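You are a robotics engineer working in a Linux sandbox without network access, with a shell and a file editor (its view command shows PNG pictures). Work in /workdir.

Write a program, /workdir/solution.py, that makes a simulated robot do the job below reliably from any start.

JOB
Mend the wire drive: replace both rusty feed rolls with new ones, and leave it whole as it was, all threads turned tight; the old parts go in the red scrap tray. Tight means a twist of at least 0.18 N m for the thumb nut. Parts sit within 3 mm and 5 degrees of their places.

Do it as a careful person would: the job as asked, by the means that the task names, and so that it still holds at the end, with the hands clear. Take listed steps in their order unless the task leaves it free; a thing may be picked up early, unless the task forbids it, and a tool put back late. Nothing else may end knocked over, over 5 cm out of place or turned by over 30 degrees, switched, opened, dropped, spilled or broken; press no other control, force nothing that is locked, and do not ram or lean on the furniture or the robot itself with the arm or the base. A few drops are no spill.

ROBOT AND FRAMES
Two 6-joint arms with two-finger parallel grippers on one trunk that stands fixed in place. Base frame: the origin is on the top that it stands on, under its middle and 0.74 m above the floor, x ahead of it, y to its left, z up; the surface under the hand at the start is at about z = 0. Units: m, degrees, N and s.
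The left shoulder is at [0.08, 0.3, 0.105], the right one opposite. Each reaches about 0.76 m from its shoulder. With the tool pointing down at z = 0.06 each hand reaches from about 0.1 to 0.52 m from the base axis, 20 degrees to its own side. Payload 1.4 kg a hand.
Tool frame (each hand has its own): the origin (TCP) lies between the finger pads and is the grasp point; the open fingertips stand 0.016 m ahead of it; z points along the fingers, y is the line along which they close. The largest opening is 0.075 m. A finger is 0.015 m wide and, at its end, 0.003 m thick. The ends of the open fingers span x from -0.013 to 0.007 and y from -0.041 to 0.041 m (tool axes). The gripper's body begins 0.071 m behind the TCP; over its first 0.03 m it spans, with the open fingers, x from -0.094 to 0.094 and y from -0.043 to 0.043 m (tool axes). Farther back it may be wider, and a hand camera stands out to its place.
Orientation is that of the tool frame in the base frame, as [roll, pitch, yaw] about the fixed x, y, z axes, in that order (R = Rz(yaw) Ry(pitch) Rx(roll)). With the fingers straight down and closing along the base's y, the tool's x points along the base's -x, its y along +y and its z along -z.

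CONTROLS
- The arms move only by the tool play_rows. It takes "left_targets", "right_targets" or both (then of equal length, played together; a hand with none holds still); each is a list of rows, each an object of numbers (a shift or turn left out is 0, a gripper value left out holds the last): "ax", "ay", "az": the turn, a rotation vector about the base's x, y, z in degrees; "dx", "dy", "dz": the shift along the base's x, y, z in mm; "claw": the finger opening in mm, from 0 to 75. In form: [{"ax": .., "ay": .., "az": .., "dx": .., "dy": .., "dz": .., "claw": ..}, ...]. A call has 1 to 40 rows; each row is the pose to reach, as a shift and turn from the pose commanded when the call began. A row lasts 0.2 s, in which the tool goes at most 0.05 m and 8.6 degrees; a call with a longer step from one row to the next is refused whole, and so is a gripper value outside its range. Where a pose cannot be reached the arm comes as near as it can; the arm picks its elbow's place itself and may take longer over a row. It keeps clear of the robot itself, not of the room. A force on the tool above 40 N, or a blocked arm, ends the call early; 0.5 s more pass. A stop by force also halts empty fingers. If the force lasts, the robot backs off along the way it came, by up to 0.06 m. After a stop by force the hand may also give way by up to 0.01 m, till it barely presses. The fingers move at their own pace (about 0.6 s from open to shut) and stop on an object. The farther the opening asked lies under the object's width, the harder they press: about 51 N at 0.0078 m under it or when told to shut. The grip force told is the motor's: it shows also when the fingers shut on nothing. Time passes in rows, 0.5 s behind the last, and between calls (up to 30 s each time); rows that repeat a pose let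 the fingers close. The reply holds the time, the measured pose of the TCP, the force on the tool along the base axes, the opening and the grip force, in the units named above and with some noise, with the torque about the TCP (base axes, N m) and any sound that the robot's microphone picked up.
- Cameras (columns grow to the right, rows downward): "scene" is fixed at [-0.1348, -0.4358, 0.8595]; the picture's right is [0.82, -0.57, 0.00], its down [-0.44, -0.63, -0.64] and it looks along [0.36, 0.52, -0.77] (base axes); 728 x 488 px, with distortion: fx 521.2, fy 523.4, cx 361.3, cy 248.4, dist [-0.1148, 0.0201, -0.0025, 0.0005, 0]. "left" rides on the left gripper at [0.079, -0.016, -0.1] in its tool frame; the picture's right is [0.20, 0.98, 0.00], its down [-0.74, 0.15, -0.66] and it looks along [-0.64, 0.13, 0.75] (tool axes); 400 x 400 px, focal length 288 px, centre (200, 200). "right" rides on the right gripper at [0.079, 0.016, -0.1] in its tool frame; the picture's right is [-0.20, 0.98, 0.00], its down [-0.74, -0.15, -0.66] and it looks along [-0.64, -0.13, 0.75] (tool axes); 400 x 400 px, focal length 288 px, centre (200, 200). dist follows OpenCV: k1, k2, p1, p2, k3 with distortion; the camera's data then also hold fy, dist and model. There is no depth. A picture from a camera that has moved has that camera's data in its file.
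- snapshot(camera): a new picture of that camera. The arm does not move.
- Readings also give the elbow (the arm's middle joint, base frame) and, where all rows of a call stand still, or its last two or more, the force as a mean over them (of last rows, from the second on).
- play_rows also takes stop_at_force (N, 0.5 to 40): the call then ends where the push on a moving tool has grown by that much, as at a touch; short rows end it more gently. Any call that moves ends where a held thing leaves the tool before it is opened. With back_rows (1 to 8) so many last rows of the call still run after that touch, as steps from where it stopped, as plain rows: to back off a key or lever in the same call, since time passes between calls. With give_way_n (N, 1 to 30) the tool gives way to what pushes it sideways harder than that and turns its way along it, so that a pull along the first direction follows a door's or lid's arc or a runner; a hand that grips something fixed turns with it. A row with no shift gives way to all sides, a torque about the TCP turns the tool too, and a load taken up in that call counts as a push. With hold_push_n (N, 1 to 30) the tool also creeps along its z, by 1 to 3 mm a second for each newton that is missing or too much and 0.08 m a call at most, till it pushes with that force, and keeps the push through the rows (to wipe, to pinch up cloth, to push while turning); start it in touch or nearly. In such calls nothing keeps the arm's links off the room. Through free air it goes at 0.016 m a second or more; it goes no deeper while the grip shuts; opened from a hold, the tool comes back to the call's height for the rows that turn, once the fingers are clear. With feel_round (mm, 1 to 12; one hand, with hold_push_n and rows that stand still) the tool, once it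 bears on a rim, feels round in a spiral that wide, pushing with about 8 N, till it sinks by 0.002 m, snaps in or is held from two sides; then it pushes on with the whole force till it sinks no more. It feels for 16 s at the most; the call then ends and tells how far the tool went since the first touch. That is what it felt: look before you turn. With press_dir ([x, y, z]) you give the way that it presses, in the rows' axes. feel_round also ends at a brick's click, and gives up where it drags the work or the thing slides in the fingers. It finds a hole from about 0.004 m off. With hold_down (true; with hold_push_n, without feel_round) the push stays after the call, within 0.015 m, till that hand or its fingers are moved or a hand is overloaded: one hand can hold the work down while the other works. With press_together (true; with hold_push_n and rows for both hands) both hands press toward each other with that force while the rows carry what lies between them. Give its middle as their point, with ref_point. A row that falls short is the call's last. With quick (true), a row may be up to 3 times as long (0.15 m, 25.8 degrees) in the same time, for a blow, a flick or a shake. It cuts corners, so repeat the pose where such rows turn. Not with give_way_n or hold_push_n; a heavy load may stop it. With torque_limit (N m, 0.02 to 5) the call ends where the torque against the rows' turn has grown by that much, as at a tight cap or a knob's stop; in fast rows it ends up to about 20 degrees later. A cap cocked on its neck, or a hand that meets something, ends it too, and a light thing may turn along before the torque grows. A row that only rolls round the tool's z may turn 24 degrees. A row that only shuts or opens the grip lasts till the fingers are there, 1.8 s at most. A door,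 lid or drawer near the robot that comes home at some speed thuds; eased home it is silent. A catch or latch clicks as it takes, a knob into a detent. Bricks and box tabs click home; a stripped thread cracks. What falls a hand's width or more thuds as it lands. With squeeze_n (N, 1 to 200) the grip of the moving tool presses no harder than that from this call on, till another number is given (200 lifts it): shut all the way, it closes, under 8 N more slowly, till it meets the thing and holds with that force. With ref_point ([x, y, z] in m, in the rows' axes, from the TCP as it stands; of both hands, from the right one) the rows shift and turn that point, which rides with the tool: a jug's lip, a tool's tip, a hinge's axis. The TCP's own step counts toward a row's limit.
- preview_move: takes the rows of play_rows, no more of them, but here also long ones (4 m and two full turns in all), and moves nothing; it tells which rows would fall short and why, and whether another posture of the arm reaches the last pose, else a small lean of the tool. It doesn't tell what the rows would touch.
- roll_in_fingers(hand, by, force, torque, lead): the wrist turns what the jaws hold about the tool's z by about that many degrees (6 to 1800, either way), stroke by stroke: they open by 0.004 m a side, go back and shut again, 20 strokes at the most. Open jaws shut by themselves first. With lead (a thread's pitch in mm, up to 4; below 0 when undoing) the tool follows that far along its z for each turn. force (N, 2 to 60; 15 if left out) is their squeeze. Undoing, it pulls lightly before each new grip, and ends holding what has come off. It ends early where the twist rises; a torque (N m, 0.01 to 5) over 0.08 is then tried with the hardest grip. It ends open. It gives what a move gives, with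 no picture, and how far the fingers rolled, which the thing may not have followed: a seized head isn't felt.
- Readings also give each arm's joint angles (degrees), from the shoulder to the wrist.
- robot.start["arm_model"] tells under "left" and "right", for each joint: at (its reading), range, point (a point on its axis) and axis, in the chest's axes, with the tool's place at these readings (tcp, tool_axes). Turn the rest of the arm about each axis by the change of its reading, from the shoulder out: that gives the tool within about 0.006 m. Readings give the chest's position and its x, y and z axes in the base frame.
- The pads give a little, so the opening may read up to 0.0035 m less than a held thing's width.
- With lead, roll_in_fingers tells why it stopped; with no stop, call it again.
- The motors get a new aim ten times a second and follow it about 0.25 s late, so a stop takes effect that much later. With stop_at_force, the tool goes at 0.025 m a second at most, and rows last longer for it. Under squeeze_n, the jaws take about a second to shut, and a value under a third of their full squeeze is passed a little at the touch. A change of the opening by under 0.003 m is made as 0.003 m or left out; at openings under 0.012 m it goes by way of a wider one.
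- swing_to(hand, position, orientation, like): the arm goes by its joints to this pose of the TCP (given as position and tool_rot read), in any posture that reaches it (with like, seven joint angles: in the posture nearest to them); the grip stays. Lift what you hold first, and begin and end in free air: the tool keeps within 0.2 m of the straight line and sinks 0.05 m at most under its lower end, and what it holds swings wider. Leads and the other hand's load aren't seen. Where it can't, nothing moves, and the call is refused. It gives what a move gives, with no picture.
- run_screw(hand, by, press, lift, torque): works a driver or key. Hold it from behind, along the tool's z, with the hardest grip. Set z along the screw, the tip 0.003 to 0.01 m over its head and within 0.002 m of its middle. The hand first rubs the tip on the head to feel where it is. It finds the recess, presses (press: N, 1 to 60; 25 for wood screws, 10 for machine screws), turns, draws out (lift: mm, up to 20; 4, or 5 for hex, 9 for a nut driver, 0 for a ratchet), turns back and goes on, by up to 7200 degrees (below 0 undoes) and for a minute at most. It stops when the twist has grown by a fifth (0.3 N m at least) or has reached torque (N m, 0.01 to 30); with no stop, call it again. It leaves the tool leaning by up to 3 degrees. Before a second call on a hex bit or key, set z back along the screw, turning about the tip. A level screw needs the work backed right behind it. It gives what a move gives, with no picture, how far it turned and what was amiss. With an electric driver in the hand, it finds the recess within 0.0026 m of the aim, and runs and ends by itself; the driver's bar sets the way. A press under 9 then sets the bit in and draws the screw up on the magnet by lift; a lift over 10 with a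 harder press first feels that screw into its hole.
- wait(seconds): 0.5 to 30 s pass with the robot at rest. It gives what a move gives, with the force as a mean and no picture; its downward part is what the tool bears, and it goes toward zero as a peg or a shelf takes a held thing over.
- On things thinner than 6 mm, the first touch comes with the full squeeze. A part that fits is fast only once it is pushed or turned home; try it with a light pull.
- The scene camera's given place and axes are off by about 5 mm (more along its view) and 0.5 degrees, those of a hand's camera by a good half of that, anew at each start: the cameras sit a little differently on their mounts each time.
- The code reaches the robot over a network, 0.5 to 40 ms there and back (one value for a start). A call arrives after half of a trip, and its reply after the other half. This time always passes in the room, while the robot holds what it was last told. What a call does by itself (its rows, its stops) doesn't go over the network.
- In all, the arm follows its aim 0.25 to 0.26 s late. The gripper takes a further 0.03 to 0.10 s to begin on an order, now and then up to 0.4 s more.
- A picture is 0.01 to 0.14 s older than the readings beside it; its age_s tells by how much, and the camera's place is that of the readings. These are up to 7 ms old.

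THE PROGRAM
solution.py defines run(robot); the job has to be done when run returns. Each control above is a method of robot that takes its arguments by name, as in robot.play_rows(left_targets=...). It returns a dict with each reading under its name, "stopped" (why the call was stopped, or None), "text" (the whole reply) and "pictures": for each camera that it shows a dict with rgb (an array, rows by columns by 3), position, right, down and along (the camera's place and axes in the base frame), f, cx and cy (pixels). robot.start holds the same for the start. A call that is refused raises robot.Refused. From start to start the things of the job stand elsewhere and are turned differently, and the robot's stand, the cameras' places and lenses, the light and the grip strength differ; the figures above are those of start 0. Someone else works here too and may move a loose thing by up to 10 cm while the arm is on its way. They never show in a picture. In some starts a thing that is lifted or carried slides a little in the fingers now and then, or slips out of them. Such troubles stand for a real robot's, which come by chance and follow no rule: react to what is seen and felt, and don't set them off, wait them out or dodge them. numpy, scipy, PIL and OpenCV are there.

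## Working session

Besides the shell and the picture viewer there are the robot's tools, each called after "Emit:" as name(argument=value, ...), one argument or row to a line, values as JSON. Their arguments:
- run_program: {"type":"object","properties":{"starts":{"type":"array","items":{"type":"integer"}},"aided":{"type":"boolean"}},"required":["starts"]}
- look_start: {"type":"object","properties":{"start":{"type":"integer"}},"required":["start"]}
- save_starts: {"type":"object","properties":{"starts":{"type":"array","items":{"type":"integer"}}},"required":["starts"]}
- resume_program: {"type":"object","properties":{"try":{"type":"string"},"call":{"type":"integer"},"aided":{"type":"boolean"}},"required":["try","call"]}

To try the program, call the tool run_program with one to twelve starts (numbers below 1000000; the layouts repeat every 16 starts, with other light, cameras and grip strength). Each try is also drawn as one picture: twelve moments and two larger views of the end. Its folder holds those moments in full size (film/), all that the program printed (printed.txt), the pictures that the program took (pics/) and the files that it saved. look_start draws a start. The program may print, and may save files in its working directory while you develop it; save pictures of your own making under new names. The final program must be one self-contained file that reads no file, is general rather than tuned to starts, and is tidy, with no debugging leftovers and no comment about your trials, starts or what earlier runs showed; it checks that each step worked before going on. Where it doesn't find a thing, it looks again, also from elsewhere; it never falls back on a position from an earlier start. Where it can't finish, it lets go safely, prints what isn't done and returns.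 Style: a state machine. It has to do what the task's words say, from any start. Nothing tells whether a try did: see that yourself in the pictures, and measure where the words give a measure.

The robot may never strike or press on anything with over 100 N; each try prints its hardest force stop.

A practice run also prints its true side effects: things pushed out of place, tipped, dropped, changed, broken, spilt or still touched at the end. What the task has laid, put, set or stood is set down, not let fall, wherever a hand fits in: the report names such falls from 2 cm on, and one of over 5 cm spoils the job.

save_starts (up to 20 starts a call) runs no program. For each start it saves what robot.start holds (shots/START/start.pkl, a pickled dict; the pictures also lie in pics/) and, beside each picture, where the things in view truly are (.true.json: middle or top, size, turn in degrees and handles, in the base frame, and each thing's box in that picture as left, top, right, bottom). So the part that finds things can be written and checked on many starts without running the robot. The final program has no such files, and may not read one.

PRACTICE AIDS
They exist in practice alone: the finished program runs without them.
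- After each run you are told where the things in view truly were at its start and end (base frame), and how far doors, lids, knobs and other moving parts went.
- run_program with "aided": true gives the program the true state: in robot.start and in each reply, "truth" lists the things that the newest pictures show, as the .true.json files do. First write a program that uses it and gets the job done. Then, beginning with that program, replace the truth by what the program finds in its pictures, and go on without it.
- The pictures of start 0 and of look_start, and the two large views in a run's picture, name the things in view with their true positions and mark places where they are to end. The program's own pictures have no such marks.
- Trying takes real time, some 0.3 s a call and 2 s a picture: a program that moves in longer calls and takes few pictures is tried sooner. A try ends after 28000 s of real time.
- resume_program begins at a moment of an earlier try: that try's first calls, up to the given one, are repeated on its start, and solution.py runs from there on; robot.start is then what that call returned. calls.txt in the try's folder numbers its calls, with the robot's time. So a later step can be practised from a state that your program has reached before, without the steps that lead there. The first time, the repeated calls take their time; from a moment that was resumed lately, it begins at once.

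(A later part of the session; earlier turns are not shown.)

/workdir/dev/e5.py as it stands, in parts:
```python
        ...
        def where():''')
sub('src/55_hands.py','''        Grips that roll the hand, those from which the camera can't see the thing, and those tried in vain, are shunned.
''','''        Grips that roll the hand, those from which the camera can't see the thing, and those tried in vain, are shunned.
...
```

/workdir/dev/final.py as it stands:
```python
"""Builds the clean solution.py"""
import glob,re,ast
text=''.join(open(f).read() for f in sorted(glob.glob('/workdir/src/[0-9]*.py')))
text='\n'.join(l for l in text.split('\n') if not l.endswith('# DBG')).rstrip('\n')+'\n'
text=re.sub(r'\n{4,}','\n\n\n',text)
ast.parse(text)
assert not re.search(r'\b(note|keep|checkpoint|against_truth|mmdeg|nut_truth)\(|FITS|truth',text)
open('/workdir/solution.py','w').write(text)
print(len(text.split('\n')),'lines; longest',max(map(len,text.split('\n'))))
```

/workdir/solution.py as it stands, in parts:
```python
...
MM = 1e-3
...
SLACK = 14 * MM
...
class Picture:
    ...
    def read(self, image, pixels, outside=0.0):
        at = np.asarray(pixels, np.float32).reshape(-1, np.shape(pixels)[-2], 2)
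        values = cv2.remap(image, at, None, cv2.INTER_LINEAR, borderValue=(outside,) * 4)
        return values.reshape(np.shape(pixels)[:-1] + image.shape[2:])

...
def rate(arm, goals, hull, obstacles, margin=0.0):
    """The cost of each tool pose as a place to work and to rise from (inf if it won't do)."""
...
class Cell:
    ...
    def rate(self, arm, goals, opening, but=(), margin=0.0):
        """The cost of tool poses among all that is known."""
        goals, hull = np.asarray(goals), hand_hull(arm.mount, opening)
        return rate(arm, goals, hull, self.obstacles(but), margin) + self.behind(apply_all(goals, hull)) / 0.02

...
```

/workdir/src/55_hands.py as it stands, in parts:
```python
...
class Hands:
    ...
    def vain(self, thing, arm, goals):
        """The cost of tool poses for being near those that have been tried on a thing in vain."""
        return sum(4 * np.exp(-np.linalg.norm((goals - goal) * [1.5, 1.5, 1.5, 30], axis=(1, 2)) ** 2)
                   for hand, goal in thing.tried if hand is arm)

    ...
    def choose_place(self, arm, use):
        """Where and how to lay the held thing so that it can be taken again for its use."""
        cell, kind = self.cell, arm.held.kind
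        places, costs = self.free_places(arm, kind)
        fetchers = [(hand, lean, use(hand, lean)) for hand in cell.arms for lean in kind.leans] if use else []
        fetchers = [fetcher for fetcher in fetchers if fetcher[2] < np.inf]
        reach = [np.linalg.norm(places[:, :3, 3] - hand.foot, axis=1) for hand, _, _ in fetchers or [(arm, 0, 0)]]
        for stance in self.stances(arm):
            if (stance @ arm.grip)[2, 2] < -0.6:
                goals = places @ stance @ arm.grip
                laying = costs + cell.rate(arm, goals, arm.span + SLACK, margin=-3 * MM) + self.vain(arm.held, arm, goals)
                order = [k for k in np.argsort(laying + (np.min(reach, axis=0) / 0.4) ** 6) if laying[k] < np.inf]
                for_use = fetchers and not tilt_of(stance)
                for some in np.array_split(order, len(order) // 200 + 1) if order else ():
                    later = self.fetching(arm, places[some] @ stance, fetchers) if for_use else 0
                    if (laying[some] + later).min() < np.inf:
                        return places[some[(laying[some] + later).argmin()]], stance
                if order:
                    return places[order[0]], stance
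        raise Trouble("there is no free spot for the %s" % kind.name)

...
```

```bash
cd /workdir; cat src/58_fit.py src/60_job.py
```

```text
# ---------------------------------------------------------------------------
# Work on the drive
# ---------------------------------------------------------------------------

PITCH = 1.25 * MM
THREAD = 6 * MM
# The hardest push on the guard (N), and how far beyond it the soft arm may be sent for that.
HARDEST, FARTHEST = 34.0, 0.1
CLICKS = {"snap", "click"}
# The twist of a nut (N m, beyond the wrist's friction): the one aimed at, and the least that will do.
FIRM, TIGHT = 0.36, 0.27


class Fitter(Hands):
    """Puts parts on their seats and turns the nuts."""

    def seating(self, kind, seat):
        """The cost of each way to grip a part that is to go on that seat."""
        T = self.cell.drive @ kind.seats[seat]
        but = [thing for thing in self.cell.all(kind) if thing.seat == seat]
        if kind is NUT:
            turner = self.stroke(seat)[0]
            return lambda arm, lean: 0.0 if arm is turner and not lean else np.inf
        return lambda arm, lean: self.placing(arm, kind, grasp(kind, 0, lean), T, but)[0]

    def line_up(self, arm, seat, yaws=None):
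        """Brings the held part just over its pin.  Gives where(), the tool's pose with the part seated."""
        cell, kind = self.cell, arm.held.kind
        Z = self.placing(arm, kind, arm.grip, cell.drive @ kind.seats[seat], yaws=yaws)[1]

        def where():
            return cell.drive @ kind.seats[seat] @ Z @ arm.grip

        self.travel(arm, shifted(where(), (kind.entry + 0.025) * UP))
        cell.look(arm)
        if not (arm.sees_drive and arm.held.in_view):
            raise Trouble("the %s can't be made out beside its seat" % kind.name)
        self.hover(arm, where, (kind.entry + 4 * MM) * UP, 0.8 * MM)
        return where

    def rub(self, arm, radius, spin):
        """Moves the tool round a small level circle, and turns it to and fro by spin."""
        start = arm.goal
        axis = apply(start, PINCH)
        arm.follow([shifted(turned_about(start, axis, turn_z(spin * np.sin(np.radians(a)))),
                            turn_z(1.25 * a) @ [radius, 0, 0]) for a in range(30, 361, 30)] + [start])

    def slide_on(self, arm, where):
        """Lowers the held part down its pin, rubbing it round where it catches.  True if it gets to its seat."""
        kind = arm.held.kind
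        near = 4 * MM if kind is GUARD else 1.2 * MM
        self.lower(arm, 0.04, 5 * MM, 2 * MM)
        for radius in np.array([2, 3, 3, 4, 5]) * MM:
            note("left", (arm.pose[:3, 3] - where()[:3, 3]) / MM)  # DBG
            off = arm.pose[:3, 3] - where()[:3, 3]
            if off[2] < near:
                break
            begun = off[2] < kind.entry - 4 * MM
            arm.shift((arm.lag[2] - (11 if begun else 6) * MM) * UP - (0 if begun else 0.6) * flat(off))
            self.rub(arm, radius, 1.5 if kind is GUARD else 8)
            if arm.lag[2] < (9 if begun else 4.5) * MM:
                arm.relax()
                self.lower(arm, 0.04, 5 * MM, 2 * MM)
            self.cell.look(arm)
        return arm.pose[2, 3] - where()[2, 3] < near

    def put_on(self, arm, seat):
        """Puts the held roll or guard on its seat."""
        thing = arm.held
        for _ in range(3):
            where = self.line_up(arm, seat)
            arm.heard.clear()
            if self.slide_on(arm, where):
                self.let_go(arm, seat)
                thing.fast = thing.kind is not GUARD or bool(arm.heard & CLICKS)
                self.cell.look(arm)
                return
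            arm.relax()
            arm.rise(where()[2, 3] + thing.kind.entry + 0.012 - arm.pose[2, 3])
        raise Trouble("the %s does not go down on its seat" % thing.kind.name)

    def press_home(self, guard, off_centre):
        """Presses on the guard's handle with the shut fingertips, ever harder.  True once the latch is heard."""
        cell = self.cell
        spot = np.array([0, off_centre, GUARD.height])
        options = [(arm, touch(spot, downward(yaw, lean)))
                   for arm in cell.arms for yaw in range(-60, 61, 20) for lean in (0, 10, 20, 30)]
        costs = [cell.rate(arm, [cell.pose_of(guard) @ T], 0.0, [guard])[0] + angle_between(T[:3, 2], -UP) / 30
                 + 0.5 * (arm is not self.working) for arm, T in options]
        arm, T = options[int(np.argmin(costs))]
        note("press with", arm.side, min(costs), angle_between(T[:3, 2], -UP), heading(-T[:3, 0]))  # DBG

        def where():
            return cell.pose_of(guard) @ T

        self.travel(arm, shifted(where(), 0.025 * UP), OPEN)
        cell.look(arm)
        arm.stay(claw=0, squeeze_n=SQUEEZE)
        self.hover(arm, where, 8 * MM * UP, 1.5 * MM)
        arm.heard.clear()
        while (not arm.heard & CLICKS and arm.force[2] < HARDEST and arm.lag[2] < FARTHEST
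               and arm.pose[2, 3] > where()[2, 3] - 0.012):
            arm.shift(-3.5 * MM * UP)
            note("press", (arm.pose[:3, 3] - where()[:3, 3]) / MM, "lag", arm.lag / MM, arm.reply[arm.side + "_contact_force"], arm.torque)  # DBG
        note("snapped", arm.heard, arm.lag / MM)  # DBG
        arm.relax()
        arm.rise(0.025)
        return bool(arm.heard & CLICKS)

    # Nuts

    def stroke(self, seat):
        """The arm that turns the nut on that seat, and its yaws at the clockwise and the other end."""
        point = apply(self.cell.drive @ NUT.seats[seat] @ grasp(NUT, 0, 0), PINCH) + THREAD * UP
        yaws, options = np.arange(-100, 101, 5), []
        for arm in self.cell.arms:
            miss = arm.solve([arm.upright(point, yaw) for yaw in yaws], arm.chain.home)[1]
            for first, last in itertools.combinations(range(len(yaws)), 2):
                cost = miss[first:last + 1].max() / 0.003 + 100 / (yaws[last] - yaws[first]) + gap(arm.foot, point)
                options.append((cost, arm, yaws[first], yaws[last]))
        return min(options, key=lambda option: option[0])[1:]

    def on_seat(self, arm, seat, yaw):
        """An arm's yaw at a nut's seat, as a turn in the frame of that seat."""
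        T = self.cell.drive @ NUT.seats[seat]
        return heading(T[:3, 3] - arm.foot) + yaw - heading(T[:3, 0])

    def turn_back(self, arm, yaw):
        """Opens the fingers and turns the wrist back, centring it on the stud as the last stroke felt it."""
        arm.shift(0.4 * flat(arm.lag), claw=NUT.opening)
        arm.twist(yaw)
        arm.steady(1 * MM, 1 * MM, 3)

    def unscrew(self, nut):
        """Undoes the nut stroke by stroke, till it follows a light pull.  It ends in the hand."""
        arm, low, high = self.stroke(nut.seat)
        note("stroke", arm.side, low, high)  # DBG
        self.reach_for(nut, arm, grasp(NUT, self.on_seat(arm, nut.seat, low), 0))
        nut.fast = False
        for _ in range(8 * 360 // (high - low)):
            self.close_on(arm, nut)
            arm.twist(high, PITCH)
            nut.rise = min(THREAD, nut.rise + PITCH * (high - low) / 360)
            if self.comes_off(arm):
                self.lift(arm, nut, 0.02, grasp(NUT, 0, 0))
                return arm
            self.turn_back(arm, low)
        raise Trouble("a thumb nut does not come off")

    def screw_on(self, arm, seat):
        """Starts the held nut on its thread; a light pull tells whether it has caught."""
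        nut = arm.held
        _, low, high = self.stroke(seat)
        for _ in range(3):
            self.line_up(arm, seat, [self.on_seat(arm, seat, high)])
            self.lower(arm, 0.012, 4 * MM, 2 * MM)
            arm.twist(low, PITCH, torque_limit=0.25)
            arm.relax()
            if not self.comes_off(arm):
                self.let_go(arm, seat)
                nut.rise = THREAD - PITCH * (high - low) / 360
                return
            arm.shift(0.015 * UP)
        raise Trouble("a thumb nut does not catch its thread")

    def twist_on(self, arm, low, friction):
        """Turns the gripped nut on in small steps.  Gives the greatest twist felt at two steps running."""
        twists, borne = [0.0], 0.0
        nut_truth(arm)  # DBG
        while len(twists) < 24 and borne < FIRM and arm.yaw_of(arm.goal) > low + 3:
            arm.twist(arm.yaw_of(arm.goal) - 3, PITCH, 3)
            twists.append(arm.torque[2] - friction)
            borne = max(borne, min(twists[-2:]))
        note("twists", (np.array(twists) * 100).astype(int), "friction %.2f" % friction)  # DBG
        nut_truth(arm)  # DBG
        return borne

    def tighten(self, nut):
        """Runs the nut down stroke by stroke, and turns it on till the wrist feels a firm twist."""
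        arm, low, high = self.stroke(nut.seat)
        self.reach_for(nut, arm, grasp(NUT, self.on_seat(arm, nut.seat, high), 0))
        arm.twist(high - 6, step=3)
        frictions = [arm.torque[2]]
        for _ in range(9 * 360 // (high - low)):
            self.close_on(arm, nut)
            first = arm.yaw_of(arm.pose)
            arm.twist(low, PITCH * (nut.rise > 0), torque_limit=0.25)
            nut.rise -= PITCH * (first - arm.yaw_of(arm.pose)) / 360
            note("down stroke rise %.1f" % (nut.rise / MM), "lag", arm.lag / MM, arm.torque, arm.width)  # DBG
            if not arm.reply["stopped"]:
                frictions.append(arm.torque[2])
            elif self.twist_on(arm, low, np.median(frictions)) > TIGHT:
                arm.relax()
                self.open_up(arm, NUT)
                if nut.rise > THREAD / 2:
                    self.unscrew(nut)
                    raise Trouble("a thumb nut jammed on its thread")
                nut.rise, nut.fast = 0.0, True
                return
            self.turn_back(arm, high)
        raise Trouble("a thumb nut does not come tight")


# ---------------------------------------------------------------------------
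# The job
# ---------------------------------------------------------------------------

class State(enum.Enum):
    PREPARE = enum.auto()
    FIND_DRIVE = enum.auto()
    FIND_PARTS = enum.auto()
    CLEAR_DRIVE = enum.auto()
    GUARD_OFF = enum.auto()
    NUT_OFF = enum.auto()
    SCRAP_ROLL = enum.auto()
    ROLL_ON = enum.auto()
    NUT_ON = enum.auto()
    TIGHTEN = enum.auto()
    GUARD_ON = enum.auto()
    PRESS_GUARD = enum.auto()
    INSPECT = enum.auto()
    RECOVER = enum.auto()
    PUT_ASIDE = enum.auto()
    GIVE_UP = enum.auto()
    REPORT = enum.auto()
    DONE = enum.auto()


class Job:
    """The state machine.  Each state is the method of its name, and gives the next state."""

    TRIES = 12
    SEARCHES = 3

    def __init__(self, robot):
        self.robot = robot
        self.cell = Cell(robot)
        self.hands = Fitter(self.cell)
        self.guard, self.tray = self.cell.all(GUARD, TRAY)
        self.troubles = dict.fromkeys(State, 0)
        self.vain_searches = 0
        self.state = State.PREPARE

    def run(self):
        while self.state is not State.DONE:
            checkpoint(self)  # DBG
            try:
                self.state = getattr(self, self.state.name.lower())()
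            except (Trouble, self.robot.Refused) as trouble:
                print("%s: %s" % (self.state.name, trouble))
                note("TROUBLE", self.state.name, trouble)  # DBG
                self.troubles[self.state] += 1
                self.state = State.RECOVER if self.troubles[self.state] < self.TRIES else State.GIVE_UP

    def seated(self, kind):
        return {thing.seat: thing for thing in self.cell.all(kind) if thing.seat is not None}

    def loose(self, kind):
        return [thing for thing in self.cell.all(kind) if thing.seat is None]

    def slack(self, kind):
        return [thing for thing in self.seated(kind).values() if not thing.fast]

    def is_scrapped(self, roll):
        """Whether a roll lies in the tray, or lay there when it was last made out."""
        T = roll.last_seen if roll in self.cell.missing(OLD_ROLL) and not roll.fallen else roll.T
        if T is None or self.tray.T is None:
            return False
        return (np.abs(apply(inv(self.tray.T) @ T, OLD_ROLL.middle)) < [0.053, 0.073, 0.031]).all()

    def to_scrap(self):
        """A roll that has only slipped into the tray is still to be laid there."""
        return [roll for roll in self.cell.all(OLD_ROLL)
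                if not self.is_scrapped(roll) or roll.slipped and roll.T is not None]

    def wanted(self):
        """The things to be searched for, the largest first."""
        missing = [thing for thing in self.cell.missing(TRAY, *PARTS)
                   if thing.kind is not OLD_ROLL or not self.is_scrapped(thing)]
        return sorted(missing, key=lambda thing: -thing.kind.radius)

    def in_the_way(self):
        return [thing for thing in self.cell.all(GUARD, NUT, NEW_ROLL) if thing.in_the_way]

    def next_step(self):
        cell = self.cell
        if cell.drive is None:
            return State.FIND_DRIVE
        if self.wanted():
            return State.FIND_PARTS
        if any(arm.held for arm in cell.arms):
            return State.PUT_ASIDE
        if self.in_the_way():
            return State.CLEAR_DRIVE
        if self.seated(OLD_ROLL) and self.seated(GUARD):
            return State.GUARD_OFF
        if set(self.seated(NUT)) & set(self.seated(OLD_ROLL)):
            return State.NUT_OFF
        if self.to_scrap():
            return State.SCRAP_ROLL
        if self.loose(NEW_ROLL) or self.slack(NEW_ROLL):
            return State.ROLL_ON
        if self.slack(NUT):
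            return State.TIGHTEN
        if self.loose(NUT):
            return State.NUT_ON
        if self.loose(GUARD):
            return State.GUARD_ON
        return State.INSPECT if self.guard.fast else State.PRESS_GUARD

    def prepare(self):
        for arm in self.cell.arms:
            mount, agreement = measure_mount(Picture(self.robot.start["pictures"][arm.side]), arm.side, arm.width)
            if agreement > 0.5:
                arm.mount = mount
        return State.FIND_DRIVE

    def find_drive(self):
        cell, hands = self.cell, self.hands
        for arm in cell.arms:
            hands.travel(arm, hands.rest_pose(arm))
        if not any(cell.drive is not None for _ in hands.sweep(GUARD, GUARD_SEAT * MM + GUARD.top, AHEAD)):
            return self.searched_in_vain("wire drive")
        for arm in sorted(cell.arms, key=lambda arm: arm is not hands.working):
            middle = apply(cell.drive, [0.02, 0, 0.1])
            for off in (0, 50, -50):
                hands.view(middle, [arm], [self.guard], heading(middle - arm.foot) + off)
        return self.next_step()

    def find_parts(self):
        """If a thing is nowhere to be seen, the guard may cover it.  A lost rusty roll does not hold up the rest."""
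        cell, thing = self.cell, self.wanted()[0]
        if self.hands.find(thing):
            return self.next_step()
        thing.fallen = False
        if thing.kind is OLD_ROLL and self.vain_searches:
            cell.things.remove(thing)
            return self.next_step()
        if self.guard.T is not None and not self.vain_searches and not any(arm.held for arm in cell.arms):
            self.hands.move(self.guard, self.hands.seating(GUARD, 0))
        return self.searched_in_vain(thing.kind.name)

    def searched_in_vain(self, name):
        print("the %s is nowhere to be seen" % name)
        self.vain_searches += 1
        return self.next_step() if self.vain_searches < self.SEARCHES else State.GIVE_UP

    def clear_drive(self):
        thing = self.in_the_way()[0]
        self.hands.move(thing, self.hands.seating(GUARD, 0) if thing is self.guard else None)
        return self.next_step()

    def guard_off(self):
        use = self.hands.seating(GUARD, 0)
        self.hands.park(self.hands.take(self.guard, use), use)
        return self.next_step()

    def nut_off(self):
        seat = min(set(self.seated(NUT)) & set(self.seated(OLD_ROLL)))
        arm = self.hands.unscrew(self.seated(NUT)[seat])
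        self.hands.park(arm, self.hands.seating(NUT, seat))
        return self.next_step()

    def scrap_roll(self):
        cell, hands, tray = self.cell, self.hands, self.tray
        roll = min(self.to_scrap(), key=lambda roll: roll.seat is not None)
        if self.is_scrapped(roll) and (len(roll.tried) > 1 or not hands.makeshift_grip(roll)[0]):
            print("a rusty roll that slipped into the tray is left as it lies")
            roll.slipped = False
            return self.next_step()
        others = [(other.last_seen if other.T is None else other.T)[:3, 3]
                  for other in cell.all(OLD_ROLL) if self.is_scrapped(other) and other is not roll]
        spot = max((pose([0, y, 0.004]) for y in (-0.03, 0.03)),
                   key=lambda T: sum(gap((tray.T @ T)[:3, 3], other) for other in others))
        place = cell.resting(tray) @ spot

        def use(arm, lean):
            return hands.placing(arm, OLD_ROLL, grasp(OLD_ROLL, 0, lean), place)[0]

        if all(use(arm, lean) == np.inf for arm in cell.arms for lean in OLD_ROLL.leans):
            lying = [thing for thing in cell.all(GUARD, NUT, NEW_ROLL) if thing.T is not None]
            hands.move(min(lying, key=lambda thing: gap(thing.T[:3, 3], place[:3, 3]) - thing.kind.radius))
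            raise Trouble("the way to the scrap tray had to be cleared")
        arm = hands.take(roll, use)
        Z = hands.placing(arm, OLD_ROLL, arm.grip, place)[1]

        def where():
            if tray.T is None or gap((tray.T @ spot)[:3, 3], place[:3, 3]) > 0.02:
                raise Trouble("the scrap tray is not where it was")
            return tray.T @ spot @ Z

        hands.set_down(arm, where)
        return self.next_step()

    def roll_on(self):
        hands = self.hands
        roll = (self.slack(NEW_ROLL) + self.loose(NEW_ROLL))[0]
        free = {0, 1} - set(self.seated(NEW_ROLL))
        seat = roll.seat if roll.seat is not None else min(free)
        hands.put_on(hands.take(roll, hands.seating(NEW_ROLL, seat)), seat)
        return self.next_step()

    def nut_on(self):
        hands = self.hands
        seat = min({0, 1} - set(self.seated(NUT)))
        foot = hands.stroke(seat)[0].foot
        nut = min(self.loose(NUT), key=lambda nut: gap(nut.T[:3, 3], foot))
        hands.screw_on(hands.take(nut, hands.seating(NUT, seat)), seat)
        return self.next_step()

    def tighten(self):
        self.hands.tighten(self.slack(NUT)[0])
        return self.next_step()

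    def guard_on(self):
        self.hands.put_on(self.hands.take(self.guard, self.hands.seating(GUARD, 0)), 0)
        return self.next_step()

    def press_guard(self):
        self.guard.fast = any(self.hands.press_home(self.guard, off) for off in (0.0, 0.016, -0.016))
        if not self.guard.fast:
            self.guard_on()
            raise Trouble("the guard did not click home and was put on anew")
        return self.next_step()

    def inspect(self):
        cell, hands = self.cell, self.hands
        hands.view(self.tray.T[:3, 3], but=[self.tray] + cell.all(OLD_ROLL))
        for roll in cell.missing(OLD_ROLL):
            roll.fallen = True
            hands.find(roll)
        if self.next_step() is not State.INSPECT:
            raise Trouble("the scrap is not as it was left")
        hands.rest()
        return State.REPORT

    def recover(self):
        if self.hands.working:
            self.hands.back_off(self.hands.working)
        return self.next_step()

    def put_aside(self):
        for arm in self.cell.arms:
            if arm.held:
                self.hands.park(arm)
        return self.next_step()

    def give_up(self):
        for step in (self.recover, self.put_aside, self.hands.empty, self.hands.rest):
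            try:
                step()
            except (Trouble, self.robot.Refused) as trouble:
                print("GIVE_UP: %s" % trouble)
        return State.REPORT

    def report(self):
        counts = {"rusty rolls in the tray": (sum(self.is_scrapped(roll) for roll in self.cell.all(OLD_ROLL)), 2),
                  "new rolls on their shafts": (sum(roll.fast for roll in self.cell.all(NEW_ROLL)), 2),
                  "thumb nuts tight": (sum(nut.fast for nut in self.cell.all(NUT)), 2),
                  "guard clicked home": (self.guard.fast, 1)}
        for name, (done, due) in counts.items():
            print("%s: %s, %d of %d" % ("done" if done == due else "NOT DONE", name, done, due))
        return State.DONE


def run(robot):
    Job(robot).run()
```

```bash
cd /workdir; python3 - <<'E'
p='src/55_hands.py'
s=open(p).read()
s=s.replace("""                laying = costs + cell.rate(arm, goals, arm.span + SLACK, margin=-3 * MM) + self.vain(arm.held, arm, goals)
""","""                laying = costs + cell.rate(arm, goals, arm.span + SLACK, margin=-3 * MM)
                laying += self.vain(arm.held, arm, goals)
""")
open(p,'w').write(s)
E
python3 dev/final.py; awk 'length>120{print FILENAME": "FNR": "length}' solution.py; cat dev/mk.sh; dev/mk.sh
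```

```text
2505 lines; longest 120
#!/bin/bash
cd /workdir; cat src/[0-9]*.py dev/dbg.py ${1:+dev/$1.py} > solution.py; python3 -c "import ast;ast.parse(open('/workdir/solution.py').read())"
```

Emit:
run_program(
  starts=[272,288,304],
  aided=true,
)

```text
start 272: the program ran to its end; ended at 1100 s after 711 calls; force stops 0; side effects: none; picture: runs/058_start272/film.png
truly, at the start (base frame, m): new feed roll middle [0.147, -0.223, 0.006], turned -41.0 degrees; new feed roll middle [0.163, -0.049, 0.006], turned 6.0 degrees; roll guard middle [0.238, 0.0, 0.111], turned -90.0 degrees; scrap top [0.32, 0.3, 0.004], turned -90.0 degrees; red scrap tray middle [0.32, 0.3, 0.015], turned -90.0 degrees; peg board middle [0.25, -0.27, 0.01], turned -90.0 degrees; leaflet middle [0.625, 0.11, 0.133], turned -100.0 degrees
truly, at the end (base frame, m): roll guard middle [0.238, 0.0, 0.111], turned -90.0 degrees; rusty feed roll middle [0.319, 0.33, 0.01], turned 50.0 degrees; rusty feed roll middle [0.323, 0.267, 0.01], turned -83.0 degrees; scrap top [0.32, 0.3, 0.004], turned -90.0 degrees; red scrap tray middle [0.32, 0.3, 0.015], turned -90.0 degrees; peg board middle [0.25, -0.27, 0.01], turned -90.0 degrees
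ROLL_ON: the new roll is not where it was
done: rusty rolls in the tray, 2 of 2
done: new rolls on their shafts, 2 of 2
done: thumb nuts tight, 2 of 2
done: guard clicked home, 1 of 1

start 288: the program ran to its end; ended at 1000 s after 675 calls; force stops 0; side effects: none; picture: runs/058_start288/film.png
truly, at the start (base frame, m): new feed roll middle [0.147, -0.223, 0.006], turned -41.0 degrees; new feed roll middle [0.163, -0.049, 0.006], turned 6.0 degrees; roll guard middle [0.238, 0.0, 0.111], turned -90.0 degrees; scrap top [0.32, 0.3, 0.004], turned -90.0 degrees; red scrap tray middle [0.32, 0.3, 0.015], turned -90.0 degrees; peg board middle [0.25, -0.27, 0.01], turned -90.0 degrees; leaflet middle [0.625, 0.11, 0.133], turned -100.0 degrees
truly, at the end (base frame, m): roll guard middle [0.238, 0.0, 0.111], turned -90.0 degrees; rusty feed roll middle [0.317, 0.27, 0.01], turned -11.0 degrees; rusty feed roll middle [0.319, 0.33, 0.01], turned 50.0 degrees; scrap top [0.32, 0.3, 0.004], turned -90.0 degrees; red scrap tray middle [0.32, 0.3, 0.015], turned -90.0 degrees; peg board middle [0.25, -0.27, 0.01], turned -90.0 degrees
done: rusty rolls in the tray, 2 of 2
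done: new rolls on their shafts, 2 of 2
done: thumb nuts tight, 2 of 2
done: guard clicked home, 1 of 1

start 304: the program ran to its end; ended at 1120 s after 715 calls; force stops 0; side effects: none; picture: runs/058_start304/film.png
truly, at the start (base frame, m): new feed roll middle [0.147, -0.223, 0.006], turned -41.0 degrees; new feed roll middle [0.163, -0.049, 0.006], turned 6.0 degrees; roll guard middle [0.238, 0.0, 0.111], turned -90.0 degrees; scrap top [0.32, 0.3, 0.004], turned -90.0 degrees; red scrap tray middle [0.32, 0.3, 0.015], turned -90.0 degrees; peg board middle [0.25, -0.27, 0.01], turned -90.0 degrees; leaflet middle [0.625, 0.11, 0.133], turned -100.0 degrees
truly, at the end (base frame, m): roll guard middle [0.238, 0.0, 0.111], turned -90.0 degrees; rusty feed roll middle [0.325, 0.331, 0.01], turned 49.0 degrees; rusty feed roll middle [0.32, 0.27, 0.01], turned 20.0 degrees; scrap top [0.32, 0.3, 0.004], turned -90.0 degrees; red scrap tray middle [0.32, 0.3, 0.015], turned -90.0 degrees; peg board middle [0.25, -0.27, 0.01], turned -90.0 degrees
NUT_ON: the thumb nut is not where it was
GUARD_ON: the guard is not where it was
GUARD_ON: stopped in row 7 (left hand): the held thing left the tool; the commanded pose is now the measured one
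done: rusty rolls in the tray, 2 of 2
done: new rolls on their shafts, 2 of 2
done: thumb nuts tight, 2 of 2
done: guard clicked home, 1 of 1
```

View /workdir/runs/058_start272/film.png

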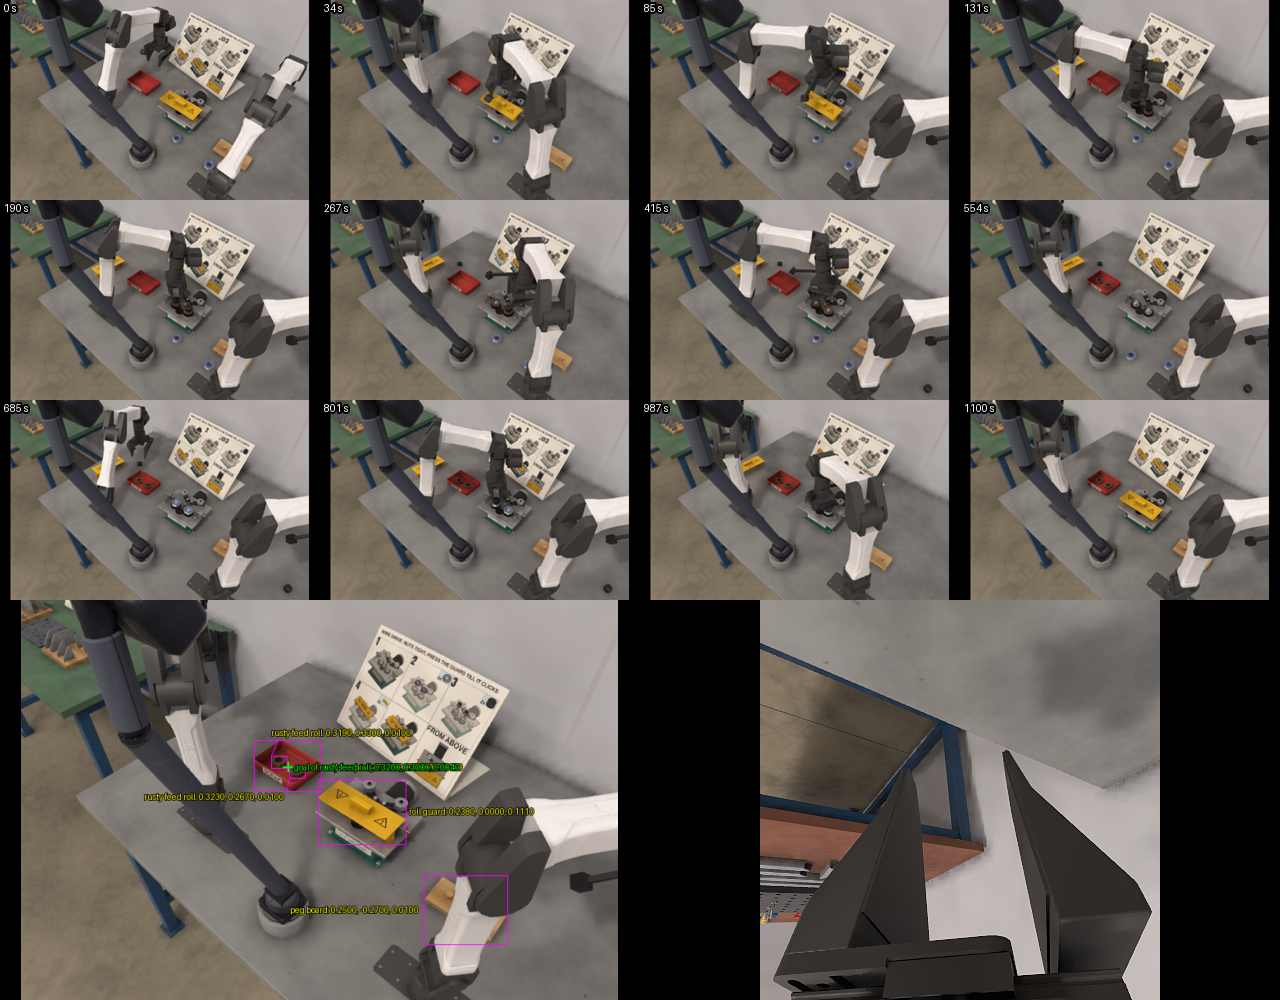

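```bash
cd /workdir; for s in 272 288 304; do echo == $s; grep -E "STATE|TROUBLE|park|drag|grip for|stroke (left|right)|twists|nut truth|snapped" runs/058_start$s/notes.txt | cut -c1-170 | head -70; done | head -120
```

```text
== 272
#0 STATE PREPARE t=0 cpu=0
#0 STATE FIND_DRIVE t=0 cpu=1
#20 STATE FIND_PARTS t=61 cpu=12
#24 STATE GUARD_OFF t=76 cpu=13
#24 grip for guard 1.5633812228552812 ('left', 'rel lean 20', 'world lean 20', 'heading -0', 0.05)
#35 park guard [260. 520.   0.] 82.56335039050153 tilt 0
#47 STATE NUT_OFF t=114 cpu=20
#47 stroke left -100 100
#128 park thumb nut [420. 440.   0.] 21.4724713218947 tilt 0
#140 STATE NUT_OFF t=258 cpu=27
#140 stroke right -100 100
#218 park thumb nut [ 240. -500.    0.] -48.89123289106996 tilt 0
#234 STATE SCRAP_ROLL t=404 cpu=36
#234 grip for rusty roll 2.5282173744630896 ('left', 'rel lean 10', 'world lean 10', 'heading -80', 0.04)
#262 STATE SCRAP_ROLL t=446 cpu=44
#262 grip for rusty roll 2.4813027388918907 ('left', 'rel lean 10', 'world lean 10', 'heading -70', 0.04)
#286 STATE ROLL_ON t=485 cpu=54
#286 grip for new roll 5.938703903979841 ('right', 'rel lean 40', 'world lean 40', 'heading 22', 0.04)
#290 TROUBLE ROLL_ON the new roll is not where it was
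#290 STATE RECOVER t=505 cpu=59
#294 STATE FIND_PARTS t=508 cpu=59
#304 STATE ROLL_ON t=543 cpu=67
#304 grip for new roll 4.040859674920545 ('left', 'rel lean 0', 'world lean 1', 'heading 2', 0.04)
#363 STATE ROLL_ON t=622 cpu=81
#363 grip for new roll 9.973620625389414 ('right', 'rel lean 15', 'world lean 15', 'heading -9', 0.04)
#408 STATE NUT_ON t=674 cpu=89
#408 grip for thumb nut 1.4466548480879273 ('left', 'rel lean 0', 'world lean 0', 'heading 22', 0.029)
#441 STATE TIGHTEN t=722 cpu=93
#507 nut truth [(0.11, 50.0)] yaw 34
#512 twists [ 0  3 29 31 37 44] friction 0.08
#513 nut truth [(0.11, 42.0)] yaw 24
#516 STATE NUT_ON t=835 cpu=97
#516 grip for thumb nut 1.6785598359879534 ('right', 'rel lean 0', 'world lean 0', 'heading -49', 0.029)
#563 STATE TIGHTEN t=893 cpu=102
#628 nut truth [(0.11, 51.0)] yaw 36
#634 twists [ 0 -3 22 42 31 40 44] friction 0.11
#635 nut truth [(0.11, 41.0)] yaw 24
#638 STATE GUARD_ON t=1010 cpu=105
#638 grip for guard 1.2336536087199745 ('left', 'rel lean 20', 'world lean 20', 'heading 83', 0.05)
#680 STATE PRESS_GUARD t=1060 cpu=111
#706 snapped {'snap', 'heard'} [-1.4  0.  45.7]
#708 STATE INSPECT t=1087 cpu=113
#711 STATE REPORT t=1100 cpu=115
== 288
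#0 STATE PREPARE t=0 cpu=0
#0 STATE FIND_DRIVE t=0 cpu=0
#20 STATE FIND_PARTS t=58 cpu=12
#24 STATE GUARD_OFF t=69 cpu=13
#24 grip for guard 1.6072846627491952 ('left', 'rel lean 20', 'world lean 20', 'heading 1', 0.05)
#36 park guard [220. 520.   0.] 88.33425081609708 tilt 0
#48 STATE NUT_OFF t=103 cpu=20
#48 stroke left -100 100
#137 park thumb nut [380. 480.   0.] -5.80358058518409 tilt 0
#149 STATE NUT_OFF t=252 cpu=27
#149 stroke right -100 100
#227 park thumb nut [ 240. -500.    0.] -49.051789218639634 tilt 0
#242 STATE SCRAP_ROLL t=396 cpu=36
#242 grip for rusty roll 2.0272155903196194 ('left', 'rel lean 10', 'world lean 10', 'heading -80', 0.04)
#273 STATE SCRAP_ROLL t=439 cpu=44
#273 grip for rusty roll 2.7480641046579803 ('left', 'rel lean 10', 'world lean 10', 'heading -70', 0.04)
#301 STATE ROLL_ON t=481 cpu=53
#301 grip for new roll 5.89917230119342 ('right', 'rel lean 40', 'world lean 40', 'heading 23', 0.04)
#335 STATE ROLL_ON t=529 cpu=63
#335 grip for new roll 8.766133698898804 ('right', 'rel lean 15', 'world lean 15', 'heading -8', 0.04)
#374 STATE NUT_ON t=576 cpu=70
#374 grip for thumb nut 2.010750743479927 ('left', 'rel lean 0', 'world lean 0', 'heading 34', 0.029)
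#418 STATE TIGHTEN t=630 cpu=75
#477 nut truth [(0.11, 8.0)] yaw 33
#481 twists [ 0  9 34 39 48] friction 0.06
#482 nut truth [(0.11, 2.0)] yaw 26
#485 STATE NUT_ON t=740 cpu=79
#485 grip for thumb nut 1.6736232998600744 ('right', 'rel lean 0', 'world lean 0', 'heading -49', 0.029)
#526 STATE TIGHTEN t=794 cpu=84
#589 nut truth [(0.11, 49.0)] yaw 33
#595 twists [ 0  7 22 29 24 41 46] friction 0.10
#596 nut truth [(0.11, 45.0)] yaw 20
#599 STATE GUARD_ON t=907 cpu=87
#599 grip for guard 1.2412115642129444 ('left', 'rel lean 20', 'world lean 20', 'heading 88', 0.05)
#648 STATE PRESS_GUARD t=961 cpu=93
#670 snapped {'heard', 'snap'} [-0.8  1.  43.9]
#672 STATE INSPECT t=985 cpu=96
#675 STATE REPORT t=1000 cpu=98
== 304
#0 STATE PREPARE t=0 cpu=0
#0 STATE FIND_DRIVE t=0 cpu=0
#20 STATE FIND_PARTS t=56 cpu=11
#24 STATE GUARD_OFF t=71 cpu=13
#24 grip for guard 1.5936067034286023 ('left', 'rel lean 20', 'world lean 20', 'heading -0', 0.05)
#38 park guard [260. 520.   0.] 82.10403460999865 tilt 0
#50 STATE NUT_OFF t=112 cpu=20
#50 stroke left -100 100
#125 park thumb nut [320. 180.   0.] 10.687979250750882 tilt 0
#138 STATE NUT_OFF t=247 cpu=26
#138 stroke right -100 100
#212 park thumb nut [ 260. -480.    0.] -43.47930648645868 tilt 0
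#227 STATE SCRAP_ROLL t=388 cpu=35
#227 grip for rusty roll 2.7047730219713038 ('left', 'rel lean 10', 'world lean 10', 'heading -80', 0.04)
#254 STATE SCRAP_ROLL t=429 cpu=43
#254 grip for rusty roll 2.4813775776350986 ('left', 'rel lean 10', 'world lean 10', 'heading -70', 0.04)
#280 STATE ROLL_ON t=470 cpu=51
#280 grip for new roll 5.8866562449018565 ('left', 'rel lean 30', 'world lean 30', 'heading 11', 0.04)
#332 STATE ROLL_ON t=535 cpu=65
#332 grip for new roll 12.114527138599676 ('right', 'rel lean 15', 'world lean 15', 'heading -9', 0.04)
#378 STATE NUT_ON t=592 cpu=74
#378 grip for thumb nut 1.732082847398812 ('left', 'rel lean 0', 'world lean 0', 'heading 1', 0.029)
#418 STATE TIGHTEN t=644 cpu=81
#473 nut truth [(0.11, 55.0)] yaw 33
#478 twists [ 0 20 27 30 53 50] friction 0.08
#479 nut truth [(0.11, 46.0)] yaw 24
#482 STATE NUT_ON t=750 cpu=86
#482 grip for thumb nut 1.3576792205073274 ('right', 'rel lean 0', 'world lean 8', 'heading -74', 0.029)
#486 TROUBLE NUT_ON the thumb nut is not where it was
#486 STATE RECOVER t=759 cpu=87
#490 STATE FIND_PARTS t=762 cpu=87
#500 STATE NUT_ON t=780 cpu=97
#500 grip for thumb nut 1.7856856052640704 ('right', 'rel lean 0', 'world lean 2', 'heading 10', 0.029)
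#538 STATE TIGHTEN t=834 cpu=101
#587 nut truth [(0.11, -4.0)] yaw 33
#592 twists [ 0 16 34 28 38 44] friction 0.12
```

```bash
cd /workdir; python3 dev/final.py; cp solution.py dev/solution_clean_059.py; rm -rf src_v7; cp -r src src_v7; grep -n -i -E "dbg|truth|open\(|note\(|keep\(" solution.py | head
```

```text
2505 lines; longest 120
```

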